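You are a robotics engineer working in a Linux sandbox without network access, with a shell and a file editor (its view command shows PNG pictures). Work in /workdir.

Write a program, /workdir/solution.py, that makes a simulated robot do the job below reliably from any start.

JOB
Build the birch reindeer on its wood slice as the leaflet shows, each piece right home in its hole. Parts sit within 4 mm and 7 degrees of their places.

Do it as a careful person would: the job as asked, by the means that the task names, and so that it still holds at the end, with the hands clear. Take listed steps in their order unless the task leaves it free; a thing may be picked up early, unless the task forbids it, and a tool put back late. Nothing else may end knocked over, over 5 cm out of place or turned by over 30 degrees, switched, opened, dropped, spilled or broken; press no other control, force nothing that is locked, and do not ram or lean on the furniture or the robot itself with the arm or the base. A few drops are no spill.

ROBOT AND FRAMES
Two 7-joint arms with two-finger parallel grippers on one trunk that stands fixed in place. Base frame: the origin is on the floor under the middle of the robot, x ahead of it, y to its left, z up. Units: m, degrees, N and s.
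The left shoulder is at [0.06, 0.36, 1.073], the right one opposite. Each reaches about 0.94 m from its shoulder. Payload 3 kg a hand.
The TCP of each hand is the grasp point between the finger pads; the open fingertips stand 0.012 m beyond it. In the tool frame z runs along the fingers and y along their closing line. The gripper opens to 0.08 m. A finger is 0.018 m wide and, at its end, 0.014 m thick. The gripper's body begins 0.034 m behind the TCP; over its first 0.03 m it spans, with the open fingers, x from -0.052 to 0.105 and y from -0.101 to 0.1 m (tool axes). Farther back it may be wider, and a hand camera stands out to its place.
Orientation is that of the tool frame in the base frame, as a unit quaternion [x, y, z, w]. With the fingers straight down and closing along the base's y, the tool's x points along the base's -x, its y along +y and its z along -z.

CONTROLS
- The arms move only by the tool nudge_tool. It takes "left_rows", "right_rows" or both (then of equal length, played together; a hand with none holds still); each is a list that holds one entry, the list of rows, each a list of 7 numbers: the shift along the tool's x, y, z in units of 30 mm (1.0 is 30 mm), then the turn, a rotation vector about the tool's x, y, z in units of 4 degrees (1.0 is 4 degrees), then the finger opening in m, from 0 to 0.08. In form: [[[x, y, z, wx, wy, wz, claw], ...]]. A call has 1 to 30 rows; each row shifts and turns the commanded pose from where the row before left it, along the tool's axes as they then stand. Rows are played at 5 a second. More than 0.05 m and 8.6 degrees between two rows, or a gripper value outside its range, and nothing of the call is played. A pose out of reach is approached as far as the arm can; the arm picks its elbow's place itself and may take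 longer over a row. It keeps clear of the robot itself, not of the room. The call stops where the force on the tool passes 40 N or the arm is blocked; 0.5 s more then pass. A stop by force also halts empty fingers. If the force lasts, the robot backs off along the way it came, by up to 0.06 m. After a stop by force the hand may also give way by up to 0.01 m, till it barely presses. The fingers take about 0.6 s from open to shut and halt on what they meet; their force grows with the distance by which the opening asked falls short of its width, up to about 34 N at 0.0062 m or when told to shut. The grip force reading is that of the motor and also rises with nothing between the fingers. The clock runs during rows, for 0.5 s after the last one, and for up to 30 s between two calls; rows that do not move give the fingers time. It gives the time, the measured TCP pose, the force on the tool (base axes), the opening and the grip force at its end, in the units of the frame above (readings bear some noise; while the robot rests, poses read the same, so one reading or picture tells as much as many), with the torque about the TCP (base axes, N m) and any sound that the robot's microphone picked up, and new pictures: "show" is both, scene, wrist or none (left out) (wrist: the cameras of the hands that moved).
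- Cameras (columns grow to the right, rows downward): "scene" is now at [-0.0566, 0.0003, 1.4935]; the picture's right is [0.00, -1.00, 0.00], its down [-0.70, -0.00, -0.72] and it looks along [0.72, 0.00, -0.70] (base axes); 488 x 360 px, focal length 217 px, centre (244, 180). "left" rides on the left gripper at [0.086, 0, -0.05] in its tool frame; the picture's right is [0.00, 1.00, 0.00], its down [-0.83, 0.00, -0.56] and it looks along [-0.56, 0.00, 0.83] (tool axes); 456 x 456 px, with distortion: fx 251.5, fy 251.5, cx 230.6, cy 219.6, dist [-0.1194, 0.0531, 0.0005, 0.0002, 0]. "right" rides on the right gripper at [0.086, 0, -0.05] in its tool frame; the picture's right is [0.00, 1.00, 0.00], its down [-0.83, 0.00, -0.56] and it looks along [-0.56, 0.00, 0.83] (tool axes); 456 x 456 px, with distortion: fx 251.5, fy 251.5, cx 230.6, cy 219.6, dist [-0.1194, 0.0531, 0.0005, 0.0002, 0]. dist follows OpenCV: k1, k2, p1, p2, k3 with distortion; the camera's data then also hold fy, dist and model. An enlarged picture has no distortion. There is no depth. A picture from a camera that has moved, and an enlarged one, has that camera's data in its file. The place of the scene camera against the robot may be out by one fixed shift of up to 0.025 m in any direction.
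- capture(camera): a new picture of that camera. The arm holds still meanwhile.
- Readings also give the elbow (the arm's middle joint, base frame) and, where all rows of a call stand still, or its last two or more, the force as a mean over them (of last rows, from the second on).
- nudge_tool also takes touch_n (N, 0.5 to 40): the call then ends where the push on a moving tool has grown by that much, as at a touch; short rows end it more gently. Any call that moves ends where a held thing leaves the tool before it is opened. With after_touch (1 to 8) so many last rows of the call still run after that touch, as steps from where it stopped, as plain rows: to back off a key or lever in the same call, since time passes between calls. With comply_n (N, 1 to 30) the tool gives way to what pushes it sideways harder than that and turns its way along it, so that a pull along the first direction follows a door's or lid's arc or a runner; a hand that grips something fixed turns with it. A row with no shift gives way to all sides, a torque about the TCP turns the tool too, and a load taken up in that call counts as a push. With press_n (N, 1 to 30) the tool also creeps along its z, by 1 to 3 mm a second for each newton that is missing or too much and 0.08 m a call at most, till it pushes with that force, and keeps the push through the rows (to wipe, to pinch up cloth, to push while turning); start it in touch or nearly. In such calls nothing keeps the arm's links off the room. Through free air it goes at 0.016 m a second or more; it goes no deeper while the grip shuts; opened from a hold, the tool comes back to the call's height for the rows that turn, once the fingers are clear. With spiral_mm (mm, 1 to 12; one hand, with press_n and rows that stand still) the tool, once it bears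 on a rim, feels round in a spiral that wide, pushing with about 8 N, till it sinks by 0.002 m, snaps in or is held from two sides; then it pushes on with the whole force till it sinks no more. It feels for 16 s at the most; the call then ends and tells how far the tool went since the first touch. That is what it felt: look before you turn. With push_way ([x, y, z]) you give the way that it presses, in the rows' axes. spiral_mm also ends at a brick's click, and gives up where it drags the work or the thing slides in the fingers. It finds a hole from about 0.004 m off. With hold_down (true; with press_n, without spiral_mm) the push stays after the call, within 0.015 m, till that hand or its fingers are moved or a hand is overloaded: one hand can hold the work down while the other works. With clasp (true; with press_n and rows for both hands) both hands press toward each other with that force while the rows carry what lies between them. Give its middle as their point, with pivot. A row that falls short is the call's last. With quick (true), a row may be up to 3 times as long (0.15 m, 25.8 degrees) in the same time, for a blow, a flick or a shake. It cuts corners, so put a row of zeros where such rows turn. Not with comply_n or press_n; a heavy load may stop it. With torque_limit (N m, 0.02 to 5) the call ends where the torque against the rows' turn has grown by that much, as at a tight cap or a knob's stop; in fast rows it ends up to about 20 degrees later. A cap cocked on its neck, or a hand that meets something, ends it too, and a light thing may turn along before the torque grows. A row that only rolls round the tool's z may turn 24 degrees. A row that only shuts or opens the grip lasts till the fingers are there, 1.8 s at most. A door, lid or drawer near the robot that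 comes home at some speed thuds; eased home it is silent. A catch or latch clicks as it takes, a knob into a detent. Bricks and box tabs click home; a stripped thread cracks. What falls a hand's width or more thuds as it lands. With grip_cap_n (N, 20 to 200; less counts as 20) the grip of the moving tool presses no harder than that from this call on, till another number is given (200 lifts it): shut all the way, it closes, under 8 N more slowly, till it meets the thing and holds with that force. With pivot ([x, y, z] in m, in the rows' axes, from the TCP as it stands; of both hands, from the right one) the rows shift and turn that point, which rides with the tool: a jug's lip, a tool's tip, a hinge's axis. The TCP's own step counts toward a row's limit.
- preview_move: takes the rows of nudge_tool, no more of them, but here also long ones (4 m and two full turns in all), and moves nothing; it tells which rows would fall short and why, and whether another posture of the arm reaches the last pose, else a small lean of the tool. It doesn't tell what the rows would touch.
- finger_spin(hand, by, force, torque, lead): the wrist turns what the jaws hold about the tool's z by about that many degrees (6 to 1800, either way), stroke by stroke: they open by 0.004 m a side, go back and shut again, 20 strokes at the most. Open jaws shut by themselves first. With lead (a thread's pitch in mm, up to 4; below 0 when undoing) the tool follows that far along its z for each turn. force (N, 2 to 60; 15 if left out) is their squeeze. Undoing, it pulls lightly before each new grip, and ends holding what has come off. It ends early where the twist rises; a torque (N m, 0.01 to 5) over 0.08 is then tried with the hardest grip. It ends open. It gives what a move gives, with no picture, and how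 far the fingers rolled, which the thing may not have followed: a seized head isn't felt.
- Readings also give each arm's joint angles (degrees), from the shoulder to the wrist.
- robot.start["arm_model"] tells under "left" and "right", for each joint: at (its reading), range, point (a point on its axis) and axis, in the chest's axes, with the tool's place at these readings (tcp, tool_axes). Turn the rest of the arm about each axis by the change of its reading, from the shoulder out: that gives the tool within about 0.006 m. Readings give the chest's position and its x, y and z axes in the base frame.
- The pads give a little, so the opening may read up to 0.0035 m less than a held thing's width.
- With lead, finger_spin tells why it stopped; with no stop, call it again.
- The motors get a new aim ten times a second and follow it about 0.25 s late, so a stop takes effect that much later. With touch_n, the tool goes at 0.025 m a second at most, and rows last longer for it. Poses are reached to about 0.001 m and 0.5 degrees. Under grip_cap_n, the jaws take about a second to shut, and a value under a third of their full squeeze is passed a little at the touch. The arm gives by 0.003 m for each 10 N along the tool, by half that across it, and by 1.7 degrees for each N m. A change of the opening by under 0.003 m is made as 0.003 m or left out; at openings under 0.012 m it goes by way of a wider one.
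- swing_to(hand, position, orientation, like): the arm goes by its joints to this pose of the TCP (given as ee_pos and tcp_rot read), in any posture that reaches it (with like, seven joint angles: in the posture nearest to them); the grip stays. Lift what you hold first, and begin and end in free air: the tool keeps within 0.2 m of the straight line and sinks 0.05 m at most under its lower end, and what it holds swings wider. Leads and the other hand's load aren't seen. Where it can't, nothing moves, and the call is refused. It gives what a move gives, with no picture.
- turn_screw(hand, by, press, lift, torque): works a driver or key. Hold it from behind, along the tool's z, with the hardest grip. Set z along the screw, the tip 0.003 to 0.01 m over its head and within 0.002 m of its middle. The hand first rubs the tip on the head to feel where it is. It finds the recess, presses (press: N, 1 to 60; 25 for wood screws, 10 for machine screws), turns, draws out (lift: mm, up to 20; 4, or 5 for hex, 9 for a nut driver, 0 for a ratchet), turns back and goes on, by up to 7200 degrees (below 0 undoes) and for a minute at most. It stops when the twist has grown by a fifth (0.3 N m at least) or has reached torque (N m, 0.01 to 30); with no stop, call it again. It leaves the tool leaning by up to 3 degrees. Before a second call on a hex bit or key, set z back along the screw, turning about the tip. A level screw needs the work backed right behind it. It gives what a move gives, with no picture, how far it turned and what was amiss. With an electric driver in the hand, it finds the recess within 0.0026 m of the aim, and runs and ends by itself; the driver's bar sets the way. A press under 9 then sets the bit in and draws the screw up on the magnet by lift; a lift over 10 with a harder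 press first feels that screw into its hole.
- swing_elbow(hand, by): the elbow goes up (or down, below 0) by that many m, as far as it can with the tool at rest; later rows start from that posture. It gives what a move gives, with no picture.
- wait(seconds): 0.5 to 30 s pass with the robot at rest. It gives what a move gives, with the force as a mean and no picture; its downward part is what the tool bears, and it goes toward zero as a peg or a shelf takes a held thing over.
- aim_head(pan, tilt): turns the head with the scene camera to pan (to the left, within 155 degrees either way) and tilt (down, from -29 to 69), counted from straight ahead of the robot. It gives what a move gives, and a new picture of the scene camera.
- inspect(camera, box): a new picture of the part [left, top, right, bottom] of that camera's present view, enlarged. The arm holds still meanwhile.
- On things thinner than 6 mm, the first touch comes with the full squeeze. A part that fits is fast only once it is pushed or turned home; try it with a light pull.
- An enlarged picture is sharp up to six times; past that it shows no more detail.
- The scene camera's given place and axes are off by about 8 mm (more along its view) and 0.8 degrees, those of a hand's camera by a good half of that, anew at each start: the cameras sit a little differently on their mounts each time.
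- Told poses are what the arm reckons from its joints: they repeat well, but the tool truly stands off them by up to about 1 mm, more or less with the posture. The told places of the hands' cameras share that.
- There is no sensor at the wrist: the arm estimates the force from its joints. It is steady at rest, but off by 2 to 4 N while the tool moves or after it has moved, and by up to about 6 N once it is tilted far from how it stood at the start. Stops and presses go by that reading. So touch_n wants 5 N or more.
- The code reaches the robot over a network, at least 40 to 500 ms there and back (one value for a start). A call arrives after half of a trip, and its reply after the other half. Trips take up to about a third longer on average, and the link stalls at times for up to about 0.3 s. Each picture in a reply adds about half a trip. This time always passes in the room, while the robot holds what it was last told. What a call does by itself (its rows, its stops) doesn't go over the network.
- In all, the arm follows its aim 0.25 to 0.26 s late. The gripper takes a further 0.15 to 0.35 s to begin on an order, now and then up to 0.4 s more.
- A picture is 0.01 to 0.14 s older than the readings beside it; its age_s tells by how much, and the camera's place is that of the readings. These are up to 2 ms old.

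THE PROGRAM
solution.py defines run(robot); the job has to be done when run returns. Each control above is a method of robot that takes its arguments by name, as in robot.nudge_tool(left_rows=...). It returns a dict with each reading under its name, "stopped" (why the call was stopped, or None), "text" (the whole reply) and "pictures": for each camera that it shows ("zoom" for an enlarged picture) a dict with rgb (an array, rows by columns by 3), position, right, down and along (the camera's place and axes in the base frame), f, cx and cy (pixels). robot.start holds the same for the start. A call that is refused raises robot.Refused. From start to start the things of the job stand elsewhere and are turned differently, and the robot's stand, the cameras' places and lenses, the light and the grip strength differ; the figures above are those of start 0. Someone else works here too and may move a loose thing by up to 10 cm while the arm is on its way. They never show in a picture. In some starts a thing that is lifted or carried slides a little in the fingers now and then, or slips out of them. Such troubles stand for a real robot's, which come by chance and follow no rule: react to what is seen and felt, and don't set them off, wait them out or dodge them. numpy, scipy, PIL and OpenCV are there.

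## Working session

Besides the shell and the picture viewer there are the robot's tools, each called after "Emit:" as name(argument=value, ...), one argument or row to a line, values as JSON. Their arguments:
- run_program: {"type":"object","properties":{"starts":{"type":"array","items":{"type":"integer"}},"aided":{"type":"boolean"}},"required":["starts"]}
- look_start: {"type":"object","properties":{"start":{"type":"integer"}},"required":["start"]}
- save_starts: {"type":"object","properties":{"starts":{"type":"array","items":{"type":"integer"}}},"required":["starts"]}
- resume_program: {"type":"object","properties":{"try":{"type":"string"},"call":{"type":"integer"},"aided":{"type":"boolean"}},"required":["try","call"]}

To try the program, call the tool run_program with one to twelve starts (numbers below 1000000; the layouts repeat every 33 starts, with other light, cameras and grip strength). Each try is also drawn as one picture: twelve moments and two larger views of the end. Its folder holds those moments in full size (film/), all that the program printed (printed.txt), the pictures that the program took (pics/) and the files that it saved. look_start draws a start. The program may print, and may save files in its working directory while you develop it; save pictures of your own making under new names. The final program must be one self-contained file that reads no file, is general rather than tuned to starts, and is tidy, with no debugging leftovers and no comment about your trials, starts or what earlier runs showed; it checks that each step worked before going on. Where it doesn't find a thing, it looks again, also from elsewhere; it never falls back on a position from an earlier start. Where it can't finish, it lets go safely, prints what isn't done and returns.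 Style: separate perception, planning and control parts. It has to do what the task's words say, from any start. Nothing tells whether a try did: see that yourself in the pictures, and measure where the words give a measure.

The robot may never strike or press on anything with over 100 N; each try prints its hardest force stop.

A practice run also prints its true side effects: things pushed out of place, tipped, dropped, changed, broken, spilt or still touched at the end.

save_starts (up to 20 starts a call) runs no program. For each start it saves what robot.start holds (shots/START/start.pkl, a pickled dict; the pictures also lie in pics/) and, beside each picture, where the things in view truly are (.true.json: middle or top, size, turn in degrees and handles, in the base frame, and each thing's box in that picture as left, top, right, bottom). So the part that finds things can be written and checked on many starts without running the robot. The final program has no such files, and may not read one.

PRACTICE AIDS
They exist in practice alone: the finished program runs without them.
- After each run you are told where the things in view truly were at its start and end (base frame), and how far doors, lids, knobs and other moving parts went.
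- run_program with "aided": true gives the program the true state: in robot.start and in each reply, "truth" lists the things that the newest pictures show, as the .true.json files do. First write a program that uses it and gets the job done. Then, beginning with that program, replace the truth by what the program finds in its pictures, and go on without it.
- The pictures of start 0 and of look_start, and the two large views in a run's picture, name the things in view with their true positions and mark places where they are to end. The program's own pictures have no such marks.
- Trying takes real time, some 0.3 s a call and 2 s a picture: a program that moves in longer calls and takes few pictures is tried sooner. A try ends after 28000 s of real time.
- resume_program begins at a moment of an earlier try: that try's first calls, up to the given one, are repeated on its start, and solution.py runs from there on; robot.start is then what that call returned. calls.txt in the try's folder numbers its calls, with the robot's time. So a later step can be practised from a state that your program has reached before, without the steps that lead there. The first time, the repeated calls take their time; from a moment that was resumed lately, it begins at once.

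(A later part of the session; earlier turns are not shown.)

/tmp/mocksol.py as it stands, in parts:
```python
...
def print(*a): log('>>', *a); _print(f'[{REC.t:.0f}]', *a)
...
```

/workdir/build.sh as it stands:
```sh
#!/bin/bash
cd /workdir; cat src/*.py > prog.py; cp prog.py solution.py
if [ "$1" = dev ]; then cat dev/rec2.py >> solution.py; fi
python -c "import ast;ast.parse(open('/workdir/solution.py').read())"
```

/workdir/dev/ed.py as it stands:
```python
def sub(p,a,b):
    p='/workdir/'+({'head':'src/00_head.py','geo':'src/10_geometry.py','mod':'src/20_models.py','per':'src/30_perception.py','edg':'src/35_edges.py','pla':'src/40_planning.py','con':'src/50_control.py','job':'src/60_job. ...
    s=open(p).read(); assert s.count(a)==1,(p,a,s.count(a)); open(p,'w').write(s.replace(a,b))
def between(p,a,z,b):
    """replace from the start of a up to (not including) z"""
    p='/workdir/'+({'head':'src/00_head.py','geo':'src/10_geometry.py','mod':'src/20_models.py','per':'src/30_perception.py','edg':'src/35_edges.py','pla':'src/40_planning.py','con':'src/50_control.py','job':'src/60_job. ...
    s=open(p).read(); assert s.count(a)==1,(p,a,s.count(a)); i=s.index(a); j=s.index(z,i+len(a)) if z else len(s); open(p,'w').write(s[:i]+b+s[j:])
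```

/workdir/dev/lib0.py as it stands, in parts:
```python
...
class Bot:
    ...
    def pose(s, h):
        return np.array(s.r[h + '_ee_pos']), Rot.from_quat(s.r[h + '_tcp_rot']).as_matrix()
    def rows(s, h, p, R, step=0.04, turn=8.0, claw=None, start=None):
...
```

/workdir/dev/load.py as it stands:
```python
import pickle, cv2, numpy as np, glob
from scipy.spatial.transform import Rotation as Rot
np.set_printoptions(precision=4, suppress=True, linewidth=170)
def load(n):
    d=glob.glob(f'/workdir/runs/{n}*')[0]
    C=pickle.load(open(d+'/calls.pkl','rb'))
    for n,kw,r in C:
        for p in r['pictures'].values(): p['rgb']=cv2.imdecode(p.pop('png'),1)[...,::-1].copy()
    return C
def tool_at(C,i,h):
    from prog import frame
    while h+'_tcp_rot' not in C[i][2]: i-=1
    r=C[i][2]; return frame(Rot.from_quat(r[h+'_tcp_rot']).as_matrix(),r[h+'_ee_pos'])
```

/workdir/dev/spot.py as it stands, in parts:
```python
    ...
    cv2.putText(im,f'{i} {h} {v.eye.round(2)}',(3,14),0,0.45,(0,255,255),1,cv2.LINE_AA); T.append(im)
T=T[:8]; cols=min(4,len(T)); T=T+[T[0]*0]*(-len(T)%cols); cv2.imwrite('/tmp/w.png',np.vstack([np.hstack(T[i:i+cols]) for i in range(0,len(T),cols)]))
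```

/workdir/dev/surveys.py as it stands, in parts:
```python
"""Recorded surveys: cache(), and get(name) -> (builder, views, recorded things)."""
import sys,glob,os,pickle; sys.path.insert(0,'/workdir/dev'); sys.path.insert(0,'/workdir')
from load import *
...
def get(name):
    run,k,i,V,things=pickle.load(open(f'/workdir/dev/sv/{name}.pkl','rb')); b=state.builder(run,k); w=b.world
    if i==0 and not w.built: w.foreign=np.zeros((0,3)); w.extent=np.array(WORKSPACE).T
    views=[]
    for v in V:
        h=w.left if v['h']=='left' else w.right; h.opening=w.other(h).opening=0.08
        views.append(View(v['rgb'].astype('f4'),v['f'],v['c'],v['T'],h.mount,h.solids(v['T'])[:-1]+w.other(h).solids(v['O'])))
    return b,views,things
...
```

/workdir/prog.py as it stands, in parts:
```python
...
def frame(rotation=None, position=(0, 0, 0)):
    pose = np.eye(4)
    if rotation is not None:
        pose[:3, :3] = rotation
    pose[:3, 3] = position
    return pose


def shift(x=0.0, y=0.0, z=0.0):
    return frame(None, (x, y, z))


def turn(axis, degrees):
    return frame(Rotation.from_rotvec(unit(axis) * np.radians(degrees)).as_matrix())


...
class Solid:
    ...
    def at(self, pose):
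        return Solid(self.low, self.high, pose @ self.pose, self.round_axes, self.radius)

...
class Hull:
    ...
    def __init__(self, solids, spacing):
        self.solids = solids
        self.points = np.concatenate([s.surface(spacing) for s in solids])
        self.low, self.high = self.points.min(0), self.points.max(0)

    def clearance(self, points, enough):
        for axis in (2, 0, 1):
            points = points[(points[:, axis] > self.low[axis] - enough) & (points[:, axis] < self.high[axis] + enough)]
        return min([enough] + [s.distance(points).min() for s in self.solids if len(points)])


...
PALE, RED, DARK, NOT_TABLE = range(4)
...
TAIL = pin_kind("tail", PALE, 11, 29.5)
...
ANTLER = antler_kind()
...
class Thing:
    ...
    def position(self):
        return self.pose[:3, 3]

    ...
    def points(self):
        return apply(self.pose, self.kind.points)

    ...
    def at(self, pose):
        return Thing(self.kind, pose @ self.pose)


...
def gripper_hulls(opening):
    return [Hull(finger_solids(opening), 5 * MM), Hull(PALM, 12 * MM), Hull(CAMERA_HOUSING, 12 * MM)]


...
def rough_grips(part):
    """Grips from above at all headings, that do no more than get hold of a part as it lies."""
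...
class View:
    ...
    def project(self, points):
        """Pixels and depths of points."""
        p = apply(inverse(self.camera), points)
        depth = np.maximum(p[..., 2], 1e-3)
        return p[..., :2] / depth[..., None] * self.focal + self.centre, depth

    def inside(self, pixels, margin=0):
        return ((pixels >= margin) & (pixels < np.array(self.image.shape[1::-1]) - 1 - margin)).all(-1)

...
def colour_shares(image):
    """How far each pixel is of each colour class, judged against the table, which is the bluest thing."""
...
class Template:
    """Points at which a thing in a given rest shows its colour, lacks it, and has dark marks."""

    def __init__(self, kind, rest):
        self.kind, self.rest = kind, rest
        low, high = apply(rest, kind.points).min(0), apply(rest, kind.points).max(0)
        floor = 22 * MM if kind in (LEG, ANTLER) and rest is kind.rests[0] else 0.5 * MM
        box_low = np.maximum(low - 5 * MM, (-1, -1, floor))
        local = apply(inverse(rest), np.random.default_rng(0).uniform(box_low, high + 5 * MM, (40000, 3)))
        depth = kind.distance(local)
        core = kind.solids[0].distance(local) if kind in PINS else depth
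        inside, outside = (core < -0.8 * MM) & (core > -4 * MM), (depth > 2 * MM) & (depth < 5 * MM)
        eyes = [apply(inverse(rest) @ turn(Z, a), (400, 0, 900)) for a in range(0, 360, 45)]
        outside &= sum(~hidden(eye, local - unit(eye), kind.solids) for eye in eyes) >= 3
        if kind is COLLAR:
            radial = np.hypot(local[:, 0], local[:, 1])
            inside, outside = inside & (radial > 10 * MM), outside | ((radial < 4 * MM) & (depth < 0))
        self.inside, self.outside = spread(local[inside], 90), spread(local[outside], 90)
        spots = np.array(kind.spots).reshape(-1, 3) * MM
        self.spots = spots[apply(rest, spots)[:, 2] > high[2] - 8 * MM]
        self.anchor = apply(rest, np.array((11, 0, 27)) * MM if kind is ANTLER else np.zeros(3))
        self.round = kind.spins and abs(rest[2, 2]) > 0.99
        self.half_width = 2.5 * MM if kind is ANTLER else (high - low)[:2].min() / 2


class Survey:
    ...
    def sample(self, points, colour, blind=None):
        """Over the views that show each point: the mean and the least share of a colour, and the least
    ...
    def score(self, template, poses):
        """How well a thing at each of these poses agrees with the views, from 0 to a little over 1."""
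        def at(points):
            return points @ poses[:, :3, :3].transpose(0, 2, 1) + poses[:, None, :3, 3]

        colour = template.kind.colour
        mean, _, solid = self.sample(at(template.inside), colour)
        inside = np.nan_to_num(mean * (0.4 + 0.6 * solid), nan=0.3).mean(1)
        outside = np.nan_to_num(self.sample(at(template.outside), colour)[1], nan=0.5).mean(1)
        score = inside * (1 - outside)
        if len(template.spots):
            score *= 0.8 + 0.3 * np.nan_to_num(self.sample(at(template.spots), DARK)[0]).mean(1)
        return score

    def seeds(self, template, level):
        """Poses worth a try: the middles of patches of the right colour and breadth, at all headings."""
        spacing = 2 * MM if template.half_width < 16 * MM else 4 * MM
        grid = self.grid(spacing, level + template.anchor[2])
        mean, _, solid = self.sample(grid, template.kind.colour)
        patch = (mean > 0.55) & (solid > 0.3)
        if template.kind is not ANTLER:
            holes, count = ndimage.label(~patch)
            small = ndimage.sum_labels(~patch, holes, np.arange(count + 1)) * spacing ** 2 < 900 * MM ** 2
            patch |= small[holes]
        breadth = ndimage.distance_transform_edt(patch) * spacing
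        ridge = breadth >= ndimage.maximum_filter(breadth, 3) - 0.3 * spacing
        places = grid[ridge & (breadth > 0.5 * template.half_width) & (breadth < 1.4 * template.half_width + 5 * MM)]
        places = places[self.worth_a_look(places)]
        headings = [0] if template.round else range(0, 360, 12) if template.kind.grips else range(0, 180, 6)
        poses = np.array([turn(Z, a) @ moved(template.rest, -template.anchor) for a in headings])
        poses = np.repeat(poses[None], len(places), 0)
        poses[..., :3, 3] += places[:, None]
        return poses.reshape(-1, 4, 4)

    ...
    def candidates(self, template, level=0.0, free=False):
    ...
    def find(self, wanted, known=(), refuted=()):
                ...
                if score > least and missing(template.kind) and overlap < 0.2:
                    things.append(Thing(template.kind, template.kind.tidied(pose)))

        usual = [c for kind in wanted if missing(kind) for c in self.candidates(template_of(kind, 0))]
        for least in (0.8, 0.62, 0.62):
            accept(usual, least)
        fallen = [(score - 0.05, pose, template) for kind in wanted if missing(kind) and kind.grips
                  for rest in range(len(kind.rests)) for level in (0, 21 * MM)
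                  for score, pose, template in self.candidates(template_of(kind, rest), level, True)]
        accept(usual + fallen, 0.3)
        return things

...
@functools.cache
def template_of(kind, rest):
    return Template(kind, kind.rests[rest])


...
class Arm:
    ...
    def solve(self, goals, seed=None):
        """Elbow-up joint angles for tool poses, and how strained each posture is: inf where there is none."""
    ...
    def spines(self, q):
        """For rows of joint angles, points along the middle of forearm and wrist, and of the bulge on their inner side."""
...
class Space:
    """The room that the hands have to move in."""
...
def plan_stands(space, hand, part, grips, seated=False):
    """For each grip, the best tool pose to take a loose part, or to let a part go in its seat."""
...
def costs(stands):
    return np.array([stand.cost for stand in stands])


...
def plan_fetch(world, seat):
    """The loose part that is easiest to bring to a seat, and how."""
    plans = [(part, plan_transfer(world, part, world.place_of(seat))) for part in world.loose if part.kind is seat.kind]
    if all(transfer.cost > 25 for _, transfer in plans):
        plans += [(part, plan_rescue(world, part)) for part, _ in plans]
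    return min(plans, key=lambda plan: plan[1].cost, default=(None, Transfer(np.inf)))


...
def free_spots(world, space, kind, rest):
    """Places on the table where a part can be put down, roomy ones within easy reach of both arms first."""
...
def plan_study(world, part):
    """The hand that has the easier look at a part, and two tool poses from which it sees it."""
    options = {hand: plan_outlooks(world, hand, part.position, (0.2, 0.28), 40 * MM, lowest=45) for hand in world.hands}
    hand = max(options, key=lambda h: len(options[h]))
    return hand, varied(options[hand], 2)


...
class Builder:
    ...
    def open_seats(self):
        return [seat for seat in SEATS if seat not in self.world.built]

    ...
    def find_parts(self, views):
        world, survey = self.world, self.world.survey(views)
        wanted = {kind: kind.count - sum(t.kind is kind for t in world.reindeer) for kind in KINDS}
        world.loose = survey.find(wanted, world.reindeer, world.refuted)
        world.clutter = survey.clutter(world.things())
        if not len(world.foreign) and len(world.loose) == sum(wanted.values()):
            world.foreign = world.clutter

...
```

```bash
cd /workdir && export OMP_NUM_THREADS=1 && cat > /tmp/fa.py <<'E'
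import sys; sys.path.insert(0,'/workdir/dev')
from surveys import *
b,views,things=get('031_start115_3'); w=b.world
P=np.array([0.741,-0.159,0.742]); rows=[[],[],[]]
for v in views:
    px,d=v.project(P)
    if v.inside(px,30):
        u,t=px.astype(int); sh=colour_shares(v.image); r=55
        M=np.float32([[3,0,(r-u)*3],[0,3,(r-t)*3]])
        rows[0].append(cv2.warpAffine(v.image,M,(6*r,6*r)))
        rows[1].append(cv2.warpAffine(np.repeat(sh[DARK][...,None],3,2)*255,M,(6*r,6*r)))
        rows[2].append(cv2.warpAffine(np.repeat(sh[NOT_TABLE][...,None],3,2)*255,M,(6*r,6*r)))
cv2.imwrite('/tmp/w.png',np.vstack([np.hstack(r) for r in rows])[...,::-1])
E
python /tmp/fa.py
```

```text
[ WARN:0@0.504] global loadsave.cpp:1063 imwrite_ Unsupported depth image for selected encoder is fallbacked to CV_8U.
```

View /tmp/w.png

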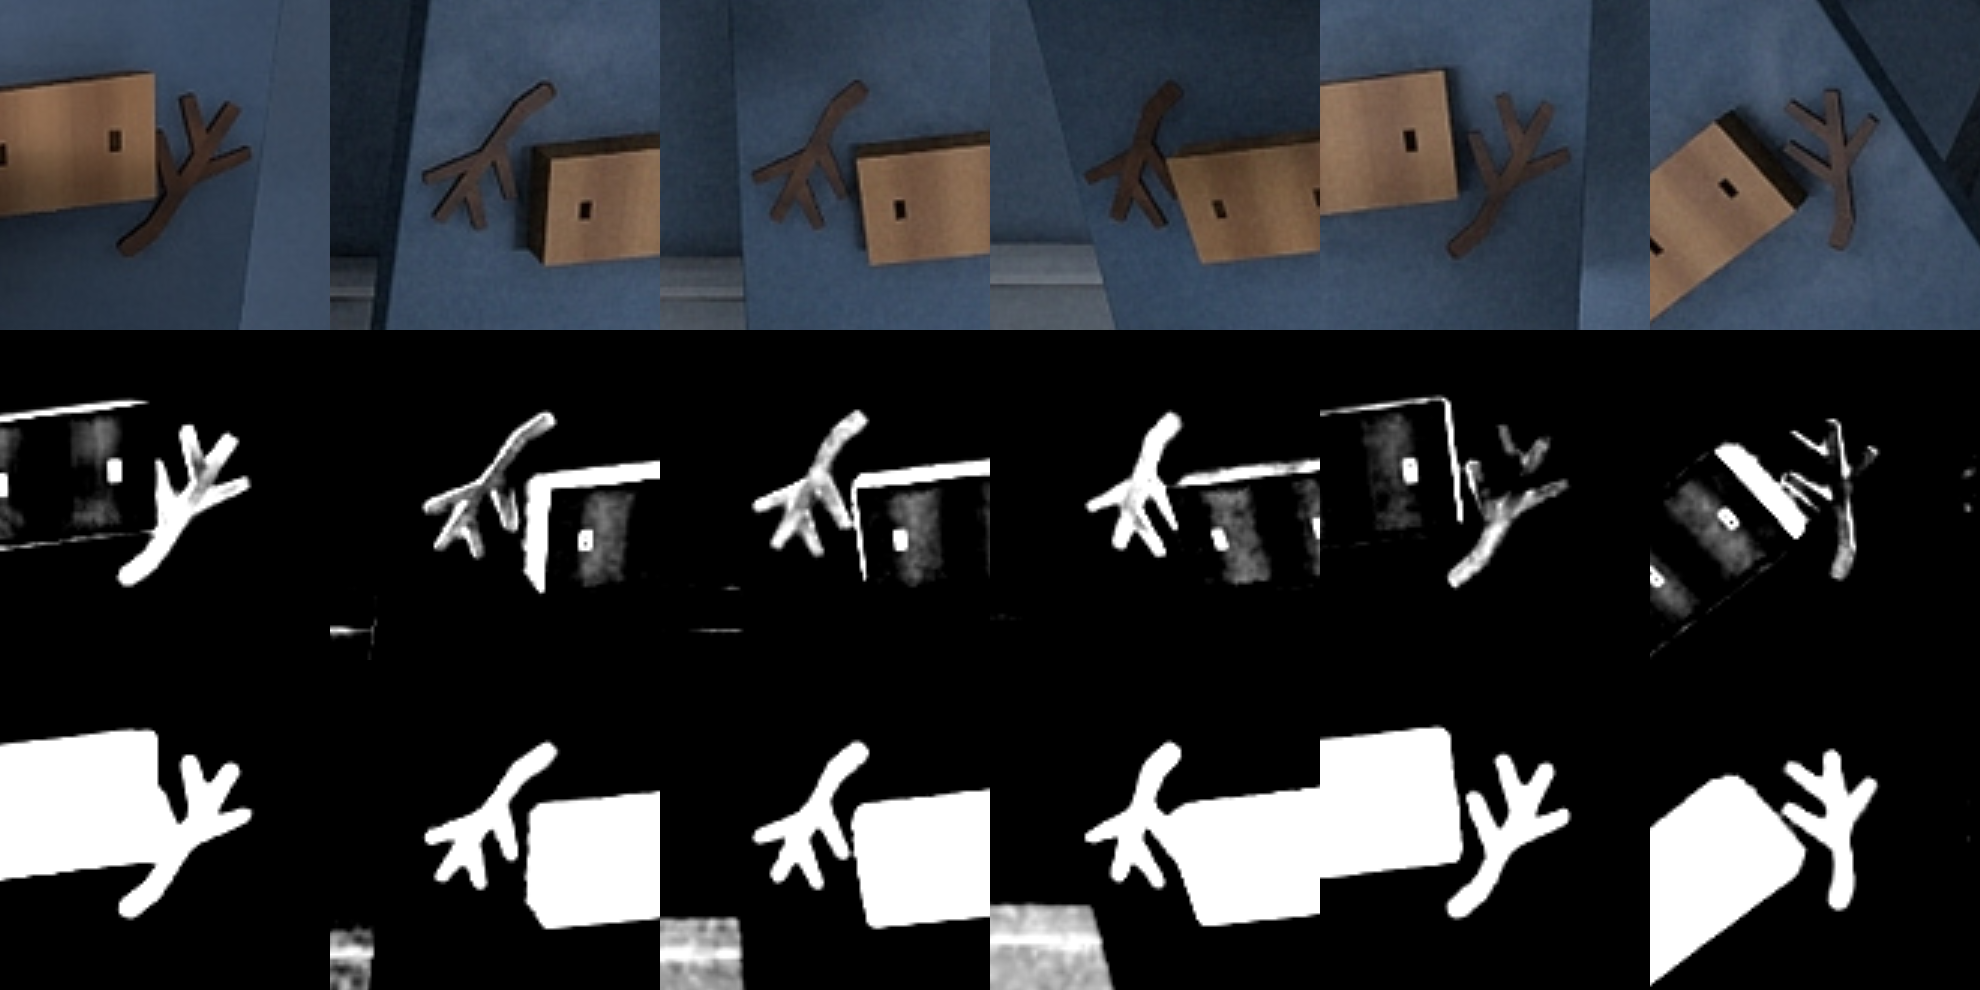

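```bash
cd /workdir && export OMP_NUM_THREADS=1 && python - <<'E'
import sys; sys.path.insert(0,'dev')
from ed import *
sub('per','''    def __init__(self, kind, rest):
        self.kind, self.rest = kind, rest
''','''    def __init__(self, kind, rest, colour):
        self.kind, self.rest, self.colour = kind, rest, colour
''')
sub('per','''        colour = template.kind.colour
        mean, _, solid = self.sample(at(template.inside), colour)
        inside = np.nan_to_num(mean * (0.4 + 0.6 * solid), nan=0.3).mean(1)
        outside = np.nan_to_num(self.sample(at(template.outside), colour)[1], nan=0.5).mean(1)
''','''        mean, _, solid = self.sample(at(template.inside), template.colour)
        inside = np.nan_to_num(mean * (0.4 + 0.6 * solid), nan=0.3).mean(1)
        outside = np.nan_to_num(self.sample(at(template.outside), template.colour)[1], nan=0.5).mean(1)
''')
sub('per',"mean, _, solid = self.sample(grid, template.kind.colour)","mean, _, solid = self.sample(grid, template.colour)")
sub('per','''def template_of(kind, rest):
    return Template(kind, kind.rests[rest])''','''def template_of(kind, rest, level=0.0):
    """An antler that lies on the table is no darker than the table."""
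    return Template(kind, kind.rests[rest], NOT_TABLE if kind is ANTLER and rest and not level else kind.colour)''')
sub('per',"self.candidates(template_of(kind, rest), level, True)]","self.candidates(template_of(kind, rest, level), level, True)]")
E
./build.sh dev; python dev/tsv.py -v 115_3
```

```text
031_start115_3 10 9s LOST ['antler[894 536 760]'] NEW ['antler[ 714 -154  745]!'] MISSING []
      0.99[ 714 -154  745]! 0.82[784 539 761] 0.81[816 537 761] 0.80[865 530 783] 0.77[889 536 758]
      0.98[744 -56 760] 0.72[748 -85 760]
```

```bash
cd /workdir && export OMP_NUM_THREADS=1 && (python dev/tsv.py 020 025 028_start7 > /tmp/a.txt & python dev/tsv.py 028_start8 028_start9 030 031 > /tmp/b.txt; wait); cat /tmp/a.txt /tmp/b.txt | cut -c1-220; grep -h -- "-- S" runs/031_start101/log.txt | sed -n 12,20p; grep -h -- "-- S" runs/031_start105/log.txt | sed -n 24,31p; grep -h -- "-- S" runs/031_start115/log.txt | sed -n 26,40p
```

```text
020_start53_0 10 7s LOST [] NEW [] MISSING []
020_start53_1 10 3s LOST [] NEW [] MISSING []
020_start53_2 10 3s LOST [] NEW [] MISSING []
020_start65_0 10 6s LOST [] NEW [] MISSING []
020_start65_1 10 5s LOST [] NEW [] MISSING []
020_start65_2 10 4s LOST [] NEW [] MISSING []
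025_start82_0 10 6s LOST [] NEW [] MISSING []
025_start82_1 10 3s LOST [] NEW [] MISSING []
025_start82_2 10 3s LOST [] NEW [] MISSING []
025_start90_0 10 8s LOST [] NEW [] MISSING []
025_start94_0 10 7s LOST [] NEW [] MISSING []
025_start94_1 10 3s LOST [] NEW [] MISSING []
025_start94_2 10 3s LOST [] NEW [] MISSING []
025_start95_0 10 6s LOST [] NEW [] MISSING []
028_start70_0 10 6s LOST [] NEW [] MISSING []
028_start75_0 10 7s LOST [] NEW [] MISSING []
028_start75_1 10 2s LOST [] NEW [] MISSING []
028_start79_0 10 6s LOST [] NEW [] MISSING []
028_start82_0 10 8s LOST [] NEW [] MISSING []
028_start82_1 10 3s LOST [] NEW [] MISSING []
028_start82_2 10 2s LOST [] NEW [] MISSING []
028_start93_0 10 6s LOST [] NEW [] MISSING []
028_start93_1 10 2s LOST [] NEW [] MISSING []
028_start93_2 10 2s LOST [] NEW [] MISSING []
030_start82_0 10 2s LOST [] NEW [] MISSING []
030_start82_1 10 2s LOST [] NEW [] MISSING []
030_start82_2 10 2s LOST [] NEW [] MISSING []
031_start101_0 10 7s LOST [] NEW [] MISSING []
031_start101_1 10 5s LOST [] NEW [] MISSING []
031_start101_2 10 4s LOST [] NEW [] MISSING []
031_start102_0 10 8s LOST [] NEW [] MISSING []
031_start105_0 10 6s LOST [] NEW [] MISSING []
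031_start106_0 10 6s LOST [] NEW [] MISSING []
031_start107_0 10 7s LOST ['antler[783 422 760]'] NEW ['antler[ 715 -315  760]'] MISSING []
031_start107_1 10 2s LOST [] NEW [] MISSING []
031_start115_0 10 7s LOST [] NEW [] MISSING []
031_start115_1 10 7s LOST [] NEW ['antler block[745 -56 760]'] MISSING []
031_start115_2 10 2s LOST [] NEW [] MISSING []
031_start115_3 10 8s LOST ['antler[894 536 760]'] NEW ['antler[ 714 -154  745]!'] MISSING []
 546.7 -- S11 call 287 add neck
 578.5 -- S12 call 304 put_in neck
 610.6 -- S13 call 325 add tail
 631.5 -- S14 call 336 take_stock
 718.9 -- S15 call 381 add tail
 718.9 -- S16 call 381 take_stock
 833.0 -- S17 call 431 add tail
 833.0 -- S18 call 431 take_stock
 928.5 -- S19 call 475 add tail
 841.5 -- S23 call 558 add nose
 874.9 -- S24 call 576 put_down
 921.6 -- S25 call 607 put_in nose
1085.3 -- S26 call 726 take_stock
1092.3 -- S27 call 729 take_stock
1101.1 -- S28 call 732 take_stock
1101.1 -- S29 call 732 take_stock
1101.1 -- S30 call 732 take_stock
 955.4 -- S25 call 607 add antler
 989.3 -- S26 call 624 put_in antler
1026.8 -- S27 call 660 add antler
1054.2 -- S28 call 678 pass_on
1080.5 -- S29 call 692 take_stock
1088.4 -- S30 call 696 take_stock
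1088.4 -- S31 call 696 take_stock
1090.2 -- S32 call 697 put_down
1097.5 -- S33 call 701 take_stock
1097.5 -- S34 call 701 put_down
1189.2 -- S35 call 760 add antler
1189.2 -- S36 call 760 take_stock
1268.2 -- S37 call 805 add antler
1268.2 -- S38 call 805 take_stock
1355.3 -- S39 call 856 add antler
```

```bash
cd /workdir && python dev/state.py 031_start101 14
```

```text
resume at call 336 take_stock
```

Emit:
resume_program(
  try="031_start101",
  call=336,
)

```text
start 101: the program ran to its end; ended at 1128 s after 287 calls; force stops 0; side effects: none; picture: runs/032_start101/film.png
truly, at the start (base frame, m): small birch slice middle [0.725, 0.08, 0.752], turned -90.0 degrees; thin birch leg middle [0.669, 0.431, 0.788], turned -81.0 degrees; thin birch leg middle [0.728, 0.44, 0.788], turned -81.0 degrees; thin birch leg middle [0.677, 0.377, 0.788], turned -81.0 degrees; thin birch leg middle [0.736, 0.386, 0.788], turned -81.0 degrees; reindeer body middle [0.581, -0.133, 0.761], turned 92.0 degrees; thick birch neck middle [0.74, 0.235, 0.77], turned 94.0 degrees; red collar ring middle [0.597, 0.127, 0.747], turned 61.0 degrees; reindeer head middle [0.639, 0.226, 0.757], turned -36.0 degrees; brown antler middle [0.728, -0.19, 0.781], turned -5.0 degrees; brown antler middle [0.731, -0.145, 0.781], turned -5.0 degrees; red nose middle [0.645, -0.166, 0.758], turned -175.0 degrees; white pompom tail middle [0.749, 0.188, 0.76], turned 8.0 degrees; boxwood pick middle [0.618, 0.51, 0.773], turned -90.0 degrees; boxwood pick middle [0.696, 0.51, 0.773], turned -90.0 degrees; leg block middle [0.707, 0.381, 0.75], turned -81.0 degrees
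truly, at the end (base frame, m): small birch slice middle [0.725, 0.081, 0.752], turned -90.0 degrees; thin birch leg middle [0.735, 0.123, 0.792], turned -150.0 degrees; thin birch leg middle [0.713, 0.123, 0.792], turned -174.0 degrees; thin birch leg middle [0.736, 0.039, 0.792], turned -132.0 degrees; thin birch leg middle [0.714, 0.039, 0.792], turned -73.0 degrees; reindeer body middle [0.725, 0.081, 0.844], turned 91.0 degrees; thick birch neck middle [0.725, 0.036, 0.878], turned 76.0 degrees; red collar ring middle [0.725, 0.037, 0.873], turned 37.0 degrees; reindeer head middle [0.725, 0.018, 0.909], turned 91.0 degrees; brown antler middle [0.699, 0.025, 0.947], turned -180.0 degrees; brown antler middle [0.751, 0.025, 0.947], turned 1.0 degrees; red nose middle [0.725, -0.018, 0.899], turned 168.0 degrees; white pompom tail middle [0.724, 0.135, 0.868], turned 9.0 degrees; boxwood pick middle [0.618, 0.51, 0.773], turned -90.0 degrees; brass candle cup middle [0.597, 0.585, 0.756], turned -90.0 degrees; boxwood pick middle [0.696, 0.51, 0.773], turned -90.0 degrees
[698] The tail is in.
[776] The collar is in.
[844] The head is in.
[919] The antler is in.
[995] The antler is in.
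[1082] The nose is in.
[1128] The reindeer is built, and every piece was seen in its place.
real 449s cpu 43s calls 288 pics 58
```

```bash
cd /workdir && sed -n 1,60p runs/032_start101/log.txt | cut -c1-190; python dev/state.py 031_start105 23
```

```text
   0.0 -- S0 call 0 add tail
   0.0 plan_fetch tail left 0.7 tilt 30 grip [0. 0. 6.]  
 638.8 measure #0 tail FALLEN x2 sup 0.95 n96 d [0.7 0.6 0.8] [-0. -0. -0.] 
 638.8 measure #1 tail STANDING x2 sup 0.85 n168 d [0.  0.1 0.8] [ 0.4 -0.1  0. ] 
 648.1 home_in miss [-0.21  0.39  0.65] 0.26 
 649.6 take width 20.5 
 651.6 -- S1 call 13 put_in tail
 651.6 plan_peek [-12.49 -21.64  14.03] tilt 30 
 672.7 side_views eye-tip [array([-156.,   -6.,  136.]), array([-203.,  169.,   78.])] (2.0s)
 672.7 measure #2 body GUIDE x1 sup 0.89 n224 d [-0.   1.3 -0.3] [ 0.2 -0.2 -0. ] 
 672.7 measure #3 body ? x1 sup 0.92 n91 d [-0.9 -0.8  1.1] [-0.  -0.   0.6] 
 672.7 measure #4 body ? x1 sup 0.92 n187 d [-1.   0.3  0.1] [-0.   0.1  0.6] 
 672.7 measure #5 tail LOAD x3 sup 0.73 n168 d [ 0.1  0.2 -0.5] [ 0.   0.1 -0. ] 
 672.7 line_up arm err [0.  0.  0.1] tip [17.29  0.27 31.43] mouth [724.77 136.04 866.06] (3.0s)
 682.0 home_in miss [-0.15 -0.29  0.17] 0.44 
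 684.1 glide at [ 0.1 -0.3 -6.4] lag [ 0.1 -0.4  0.1] F [1.6, 0.3, -0.7] w 20.5 
 684.1 measure #6 body GUIDE x2 sup 0.81 n232 d [-0.3 -0.1  0.1] [ 0.  -0.1 -0.1] 
 684.1 measure #7 tail LOAD x2 sup 0.90 n78 d [ 0.4  0.  -0.2] [ 0.  -0.1 -0. ] 
 684.1 has_entered True [-0.22  0.47 -4.59] 
 687.4 glide at [ 0.1 -0.2 -9.9] lag [ 0.  -0.3  0.9] F [1.5, 0.1, -0.6] w 20.5 
 687.4 measure #8 body GUIDE x2 sup 0.84 n223 d [-0.2  0.   0.1] [-0.  -0.  -0.1] 
 687.4 measure #9 tail LOAD x2 sup 0.86 n65 d [ 0.1 -0.  -0. ] [ 0.  -0.1 -0. ] 
 687.4 has_entered True [-0.31  0.54 -8.15] 
 690.7 glide at [  0.2   0.  -14.7] lag [ 0.1 -0.1  0.4] F [0.2, 0.1, -0.4] w 20.5 
 692.4 glide at [  0.   -0.3 -18.8] lag [-0.3 -0.4  0.7] F [0.9, -0.1, -0.4] w 20.5 
 693.4 slide_in True 
 697.8 measure #10 tail SEATED x2 sup 0.91 n96 d [0.2 0.7 0.5] [-0. -0.  0.] 
 697.8 check tail proud 0.5 twist 0.0 
 697.8 >> The tail is in.
 697.8 -- S2 call 44 add collar
 697.8 plan_fetch collar left 0.0 tilt 0 grip [ 0.   0.  10.5]  
 721.4 measure #11 collar STANDING x2 sup 0.85 n221 d [-0.  -0.3  0.8] [ 0.2 -0.2 -0. ] 
 728.5 home_in miss [0.1  0.2  0.48] 0.26 
 730.4 take width 27.2 
 732.5 -- S3 call 63 put_in collar
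 732.5 plan_peek [  6.43 -24.1   14.1 ] tilt 0 
 747.8 side_views eye-tip [array([ -55., -254.,   83.])] 
 747.8 measure #12 body GUIDE x1 sup 0.75 n149 d [0.8 0.1 0.2] [ 0.   0.1 -0.1] 
 747.8 measure #13 body ? x1 sup 0.79 n187 d [-0.6 -1.   0.2] [-0.1 -0.3  0.5] 
 747.8 measure #14 collar LOAD x2 sup 0.67 n150 d [ 0.3 -0.1 -0.7] [-0.  -0.2 -0. ] 
 747.8 line_up arm err [ 0.2  0.7 -0.2] tip [ 0.21 -0.1  17.09] mouth [724.98  38.07 908.31] 
 754.9 home_in miss [ 0.21  0.2  -0.8 ] 0.20 
 756.9 glide at [ 0.2 -0.2 -7. ] lag [-0.2 -0.7 -0.3] F [0.3, 0.3, -1.4] w 27.2 
 758.8 glide at [  0.5  -0.1 -12.4] lag [ 0.  -0.6 -0.5] F [0.1, 1.1, -1.4] w 27.2 
 760.7 glide at [  0.5  -0.  -16.4] lag [-0.  -0.5  0.7] F [0.0, 0.3, -1.2] w 27.2 
 762.6 glide at [  0.6  -0.1 -21.9] lag [ 0.  -0.6  0.4] F [-0.6, -0.2, -1.4] w 27.2 
 764.4 glide at [  0.6  -0.1 -26.6] lag [-0.  -0.5  0.9] F [-0.6, -0.3, -1.5] w 27.2 
 766.3 glide at [  0.6  -0.1 -32.2] lag [-0.1 -0.5  0.5] F [-0.5, -0.9, -1.1] w 27.2 
 768.1 glide at [  0.9  -0.3 -36.9] lag [ 0.2 -0.7  1. ] F [0.1, -1.0, -0.6] w 27.2 
 770.0 glide at [  0.9  -0.2 -41.6] lag [ 0.1 -0.6  1.6] F [0.1, -0.8, -1.6] w 27.2 
 771.1 slide_in True 
 775.6 measure #15 collar SEATED x2 sup 0.74 n154 d [ 0.5  1.1 -0.1] [-0.1 -0.  -0. ] 
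 775.6 check collar proud -0.1 twist -0.0 
 775.6 >> The collar is in.
 775.6 -- S4 call 89 add head
 775.6 plan_fetch head left 1.8 tilt 30 grip [0. 0. 6.]  
 796.0 measure #16 head STANDING x2 sup 0.97 n429 d [0.  1.  1.1] [-0.1 -0.1  0.3] 
 796.0 measure #17 head STANDING x2 sup 0.60 n410 d [0. 1. 1.] [-0.1 -0.1  0.3] 
 803.5 home_in miss [-0.63 -0.2   0.21] 0.29 
 805.3 take width 72.0 
resume at call 558 add nose
```

Emit:
resume_program(
  try="031_start105",
  call=558,
)

```text
start 105: the program ran to its end; ended at 1021 s after 113 calls; force stops 0; side effects: none; picture: runs/033_start105/film.png
truly, at the start (base frame, m): small birch slice middle [0.733, -0.031, 0.752], turned -89.0 degrees; thin birch leg middle [0.648, 0.323, 0.788], turned -79.0 degrees; thin birch leg middle [0.707, 0.334, 0.788], turned -79.0 degrees; thin birch leg middle [0.658, 0.269, 0.788], turned -79.0 degrees; thin birch leg middle [0.717, 0.28, 0.788], turned -79.0 degrees; reindeer body middle [0.631, -0.248, 0.761], turned -91.0 degrees; thick birch neck middle [0.695, 0.158, 0.77], turned 117.0 degrees; red collar ring middle [0.889, 0.266, 0.747], turned -4.0 degrees; reindeer head middle [0.839, 0.142, 0.757], turned 27.0 degrees; brown antler middle [0.764, -0.295, 0.781], turned -11.0 degrees; brown antler middle [0.772, -0.251, 0.781], turned -11.0 degrees; red nose middle [0.873, -0.139, 0.758], turned 12.0 degrees; white pompom tail middle [0.621, -0.082, 0.76], turned -13.0 degrees; leg block middle [0.687, 0.274, 0.75], turned -79.0 degrees; boxwood pick middle [0.668, 0.41, 0.773], turned -90.0 degrees; antler block middle [0.76, -0.221, 0.75], turned -11.0 degrees
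truly, at the end (base frame, m): small birch slice middle [0.732, -0.031, 0.752], turned -88.0 degrees; thin birch leg middle [0.742, 0.011, 0.792], turned -5.0 degrees; thin birch leg middle [0.72, 0.01, 0.792], turned -109.0 degrees; thin birch leg middle [0.744, -0.073, 0.792], turned 71.0 degrees; thin birch leg middle [0.722, -0.074, 0.792], turned 56.0 degrees; reindeer body middle [0.733, -0.031, 0.844], turned -88.0 degrees; thick birch neck middle [0.731, 0.014, 0.878], turned 137.0 degrees; red collar ring middle [0.731, 0.014, 0.873], turned 23.0 degrees; reindeer head middle [0.731, 0.032, 0.909], turned -88.0 degrees; brown antler middle [0.706, 0.025, 0.947], turned -178.0 degrees; brown antler middle [0.757, 0.026, 0.947], turned 1.0 degrees; red nose middle [0.73, 0.068, 0.899], turned -37.0 degrees; white pompom tail middle [0.734, -0.085, 0.868], turned 17.0 degrees; boxwood pick middle [0.668, 0.41, 0.773], turned -90.0 degrees; brass candle cup middle [0.647, 0.485, 0.756], turned -90.0 degrees; brass candle cup middle [0.647, 0.555, 0.756], turned -90.0 degrees
[987] The nose is in.
[1021] The reindeer is built, and every piece was seen in its place.
real 131s cpu 25s calls 114 pics 17
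```

```bash
cd /workdir && export OMP_NUM_THREADS=1 && sed -n 1,50p runs/033_start105/log.txt | cut -c1-170; ./build.sh dev; cat > /tmp/t.py <<'E'
import sys; sys.path.insert(0,'/workdir/dev')
from surveys import *
b,views,things=get('031_start101_1'); w=b.world; b.find_parts(views)
t=[t for t in w.loose if t.kind is TAIL][0]; print(t.pose.round(3))
seat=b.open_seats[0]; S.LOG.clear()
plan_fetch(w,seat); 
t.pose=shift(0.82,0.172,w.table)@TAIL.rests[1]
plan_fetch(w,seat); print('\n'.join(S.LOG)); print(plan_study(w,t)[0].name,len(plan_study(w,t)[1]))
E
python /tmp/t.py
```

```text
   0.0 -- S0 call 0 add nose
   0.0 plan_fetch nose right 13.4 tilt 27 grip [-3.08  0.    9.06] S (5.1s)
 864.3 measure #0 nose FALLEN x2 sup 0.77 n96 d [-0.5 -0.7  0.5] [0. 0. 0.] 
 864.3 measure #1 nose STANDING x2 sup 0.80 n148 d [-0.2 -0.1  0.6] [-0.1  0.6 -0. ] 
 872.1 home_in miss [ 0.28 -0.45  0.2 ] 0.12 
 873.2 take width 17.7 
 875.0 -- S1 call 18 put_down
 893.0 side_views eye-tip [array([270., 160., 191.])] 
 893.0 measure #2 nose LOAD x2 sup 0.55 n135 d [-1.4 -0.2  0.8] [-0.5 -0.2  0.6] 
 893.0 measure #3 nose SLID x2 sup 0.58 n135 d [-1.5 -0.3  0.9] [-1.2  0.4  0.6] 
 893.0 measure #4 nose SLID x2 sup 0.55 n134 d [-4.3 -0.3  1.7] [ -1.1 -13.5   0.6] 
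 893.0 measure #5 nose SLID x2 sup 0.58 n136 d [ 1.2 -0.3  0.7] [-1.2 14.2  0.6] 
 893.0 measure #6 nose SLID x2 sup 0.40 n140 d [-6.1 -0.3  2.7] [-0.8 -3.8  1.1] 
 893.0 measure #7 nose SLID x2 sup 0.37 n124 d [ 3.6 -0.2  1.5] [-2.   7.2  0.1] 
 893.0 measure #8 nose SLID x2 sup 0.41 n140 d [-10.1  -0.2   6.1] [ -0.5 -12.2   0.9] 
 893.0 measure #9 nose SLID x2 sup 0.44 n115 d [ 4.7 -0.3  3.5] [-2.2  2.2 -0.6] 
 904.8 home_in miss [ 0.19 -0.01  0.34] 0.25 
 906.0 glide at [ 0.4 -0.  -3. ] lag [0.7 0.2 0.2] F [1.3, 3.3, 2.1] w 17.7 
 909.8 plan_fetch nose left 3.9 tilt 15 grip [-4.39  0.    5.86]  
 927.4 measure #10 nose FALLEN x2 sup 0.61 n96 d [-0.3 -0.3  1.1] [ 0. -0. -0.] 
 927.4 measure #11 nose STANDING x2 sup 0.61 n112 d [ 0.2 -0.3  0.8] [-0.1 -0.1  0.1] 
 927.4 measure #12 nose FALLEN x2 sup 0.62 n113 d [-0.3  0.4  0.2] [-0.4 -0.4  0.2] 
 935.0 home_in miss [-0.03  0.02  0.2 ] 0.27 
 936.2 take width 18.3 
 938.2 -- S2 call 56 put_in nose
 938.2 plan_peek [ -7.61  24.88 -29.13] tilt 46 
 960.6 side_views eye-tip [array([-260.,  -55.,   77.]), array([-130., -225.,   94.])] 
 960.6 measure #13 head WOBBLE x1 sup 0.85 n42 d [-0.  -0.1  1.8] [-0.2  1.5 -0.3] 
 960.6 measure #14 head ? x1 sup 0.75 n84 d [ 0.4  0.4 -2. ] [ 1.7 -2.   1.2] 
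 960.6 measure #15 head ? x1 sup 0.77 n118 d [-0.9 -0.3 -2.3] [ 1.7 -1.8  0.7] 
 960.6 measure #16 nose ROLLED x3 sup 0.64 n179 d [-0.4  0.3 -0.1] [-0.6  0.3 -0.9] 
 960.6 line_up arm err [-0.   0.8  0.8] tip [-24.78   0.76  21.72] mouth [730.52  66.59 901.04] (2.3s)
 967.8 home_in miss [-0.4  -0.48 -0.41] 0.21 
 972.0 home_in miss [-0.5  -0.48 -0.71] 0.21 
 976.1 home_in miss [-0.    0.22 -0.41] 0.21 
 977.7 glide at [ 0.2 -6.3  0.9] lag [-0.2  0.1  0. ] F [-0.3, -0.4, 0.2] w 18.3 
 977.7 measure #17 head WOBBLE x2 sup 0.86 n135 d [-0.2  0.5 -0.1] [-0.2 -0.1 -0.2] 
 977.7 measure #18 nose ROLLED x2 sup 0.76 n35 d [ 0.7 -0.2 -0.5] [-0. -0.  0.] 
 977.7 has_entered True [ 0.15 -0.25 -3.29] 
 980.1 glide at [  0.7 -12.    2. ] lag [0.  0.3 0. ] F [0.0, -1.7, 0.6] w 18.3 
 980.1 measure #19 head WOBBLE x2 sup 0.88 n134 d [-0.6  0.4 -0. ] [ 0.1  0.  -0.1] 
 980.1 measure #20 nose ROLLED x2 sup 0.80 n31 d [-0. -0. -0.] [-0.  0.  0.] 
 980.1 has_entered True [ 0.01 -0.89 -8.54] 
 982.4 glide at [  0.8 -18.    3.2] lag [-0.1  0.3  0.2] F [-0.5, -1.1, 1.7] w 18.3 
 983.2 slide_in True 
 987.1 measure #21 nose SEATED x2 sup 0.88 n48 d [ 1.1 -0.3  1.8] [-0. -0.  0.] 
 987.1 check nose proud 1.8 twist 0.0 
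 987.1 >> The nose is in.
 987.1 -- S3 call 97 approve
 995.2 plan_review [array([-0.25, -0.04,  0.25]), array([-0.12,  0.25,  0.23])] (2.6s)
[[ 0.03 -1.   -0.05  0.82]
 [ 0.49  0.06 -0.87  0.17]
 [ 0.87  0.    0.49  0.75]
 [ 0.    0.    0.    1.  ]]
   0.0 plan_rescue tail NONE (5.0s)
   0.0 plan_fetch tail NONE (10.3s)
   0.0 plan_rescue tail NONE (5.9s)
   0.0 plan_fetch tail NONE (10.6s)
left 2
```

```bash
cd /workdir && export OMP_NUM_THREADS=1 && cat dev/why.py | head -30; cat > /tmp/t.py <<'E'
import sys; sys.path.insert(0,'/workdir/dev')
from surveys import *
b,views,things=get('031_start101_1'); w=b.world; b.find_parts(views)
t=[t for t in w.loose if t.kind is TAIL][0]
t.pose=shift(0.82,0.172,w.table)@TAIL.rests[1]
c=w.clutter; m=c[(np.abs(c[:,1]-0.172)<0.03)&(c[:,0]>0.75)]
for z in np.unique(m[:,2].round(3))[:14]:
    k=m[np.abs(m[:,2]-z)<1e-3]; print(round(z-w.table,3),k[:,0].min().round(3),len(k),k[k[:,0]<0.835][:,:2].round(3).tolist()[:8])
g=rough_grips(t); print(len(g),'rough', sorted({(round(x.width,3)) for x in g}))
sp=Space(w,[t])
for h in w.hands:
    st=plan_stands(sp,h,t,g); print(h.name,np.sort(costs(st))[:5])
print([ (x.kind.name,x.position.round(3)) for x in w.loose])
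print(len(free_spots(w,sp,TAIL,turn(Y,30)@frame(t.pose[:3,:3]))))
E
python /tmp/t.py
```

```text
import sys; sys.path.insert(0,'dev')
from mock import *
from builtins import print
def why(b,hand,goal,floor):
    w=b.world; arm,hulls,space=hand.arm,hand.hulls,space_of(w,hand)
    (gq,),_=arm.solve([goal])
    def parts(pose,q):
        sp=arm.spines(q[None])[0]; d=space.tree.query(sp)[0]-ARM_RADIUS-ARM_MARGIN
        return np.array([space.room(hulls,pose,sp,0.03)[0],d.min(),d.argmin()*1e-3]+[h.clearance((space.points-pose[:3,3])@pose[:3,:3],0.03) for h in hulls])*1e3
    print('from',hand.tool[:3,3],'z',hand.tool[:3,2],'load',hand.load and hand.load.kind.name,'q',np.degrees(hand.joints).round())
    print('to',goal[:3,3],'z',goal[:3,2],'q',np.degrees(gq).round(), 'slice',w.slice.position,'other',w.other(hand).tool[:3,3])
    for level in w.table+np.array([0.11,0.19,0.27,0.39]):
        (a,qa),(bb,qb)=raised(hand,hand.tool,hand.joints,level),raised(hand,goal,gq,level)
        for name,end,top,j in (('up',hand.tool,a,hand.joints),('down',goal,bb,gq)):
            ps=[end]+line(end,top,0.015); q,_=arm.solve(ps,j); r=np.array([parts(p,x) for p,x in zip(ps,q)]); k=np.delete(r,2,1).min(1).argmin()
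            print(f'{level-w.table:.2f}',name,'start',r[0].round(),'worst',k,r[k].round())
        q=np.linspace(qa,qb,29); r=np.array([parts(p,x) for p,x in zip(arm.forward(q)[0],q)]); k=np.delete(r,2,1).min(1).argmin(); print('     across',k,r[k].round())
if __name__=='__main__':
  for a in sys.argv[1:]:
    n,k=map(int,a.split(':')); b,hand,goal,floor,w=failed(n,k); sys.stdout.write(f'== {a} {w}\n'); why(b,hand,goal,floor)
0.01 0.856 20 []
0.02 0.856 20 []
0.03 0.856 20 []
0.04 0.856 20 []
0.05 0.862 20 []
0.06 0.868 20 []
0.07 0.874 20 []
0.08 0.88 20 []
0.09 0.886 20 []
0.1 0.886 20 []
0.11 0.892 20 []
0.12 0.898 20 []
0.13 0.904 20 []
0.14 0.91 20 []
168 rough [np.float64(0.022)]
left [inf inf inf inf inf]
right [inf inf inf inf inf]
[('head', array([0.64, 0.23, 0.75])), ('collar', array([0.6 , 0.13, 0.75])), ('leg block', array([0.71, 0.38, 0.76])), ('antler block', array([ 0.72, -0.12,  0.76])), ('nose', array([ 0.65, -0.17,  0.77])), ('antler', array([ 0.71, -0.19,  0.76])), ('antler', array([ 0.71, -0.14,  0.76])), ('tail', array([0.82, 0.17, 0.75]))]
24
```

```bash
cd /workdir && export OMP_NUM_THREADS=1 && cat >> /tmp/t.py <<'E'
h=w.left; rows=[]
for x in g:
    T=t.pose@x.pose; q,s=h.arm.solve([T]); 
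    if np.isfinite(s[0]):
        spn=h.arm.spines(q)[0]; d=sp.tree.query(spn)
        hl=[hh.clearance((sp.points-T[:3,3])@T[:3,:3],0.03) for hh in gripper_hulls(x.opening)]
        k=d[0].argmin()
        rows.append((min(hl+[d[0].min()-0.075]),s[0],T[:3,2].round(2),T[:3,0].round(2),np.round(hl,3),round(d[0].min()-0.075,3),k,sp.points[d[1][k]].round(3),spn[k].round(3)))
print(len(rows))
for r in sorted(rows,key=lambda r:-r[0])[:8]: print(*r[1:])
E
python /tmp/t.py | tail -9
```

```text
85
0.9574050241916772 [ 0.  0. -1.] [-0.87  0.5   0.  ] [ 0.01 -0.01  0.03] -0.007 10 [0.74 0.15 0.86] [0.78 0.18 0.91]
0.9569476057496947 [ 0.  0. -1.] [-0.97  0.26  0.  ] [ 0.02 -0.    0.03] -0.007 10 [0.74 0.15 0.86] [0.78 0.18 0.91]
0.9571894379474478 [ 0.  0. -1.] [-1.  0.  0.] [ 0.02 -0.    0.01] -0.007 10 [0.74 0.15 0.86] [0.78 0.18 0.91]
2.51416287797628 [ 0.  0. -1.] [ 0.87 -0.5   0.  ] [ 0.01 -0.01 -0.01] -0.006 10 [0.74 0.15 0.86] [0.78 0.18 0.91]
0.9652555865844964 [ 0.  0. -1.] [0.97 0.26 0.  ] [ 0.01 -0.   -0.01] -0.006 10 [0.74 0.15 0.86] [0.78 0.18 0.91]
0.45835605399414603 [ 0.29 -0.5  -0.82] [ 0.41 -0.71  0.57] [ 0.01 -0.01  0.03] 0.006 10 [0.73 0.15 0.87] [0.74 0.23 0.88]
0.07231722195119415 [ 0.29 -0.5  -0.82] [-0.41  0.71 -0.57] [ 0.01 -0.01  0.01] 0.01 10 [0.73 0.15 0.87] [0.73 0.23 0.88]
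1.3555051059849998 [ 0.  0. -1.] [ 0.97 -0.26  0.  ] [ 0.02 -0.   -0.01] -0.006 10 [0.74 0.15 0.86] [0.78 0.18 0.91]
```

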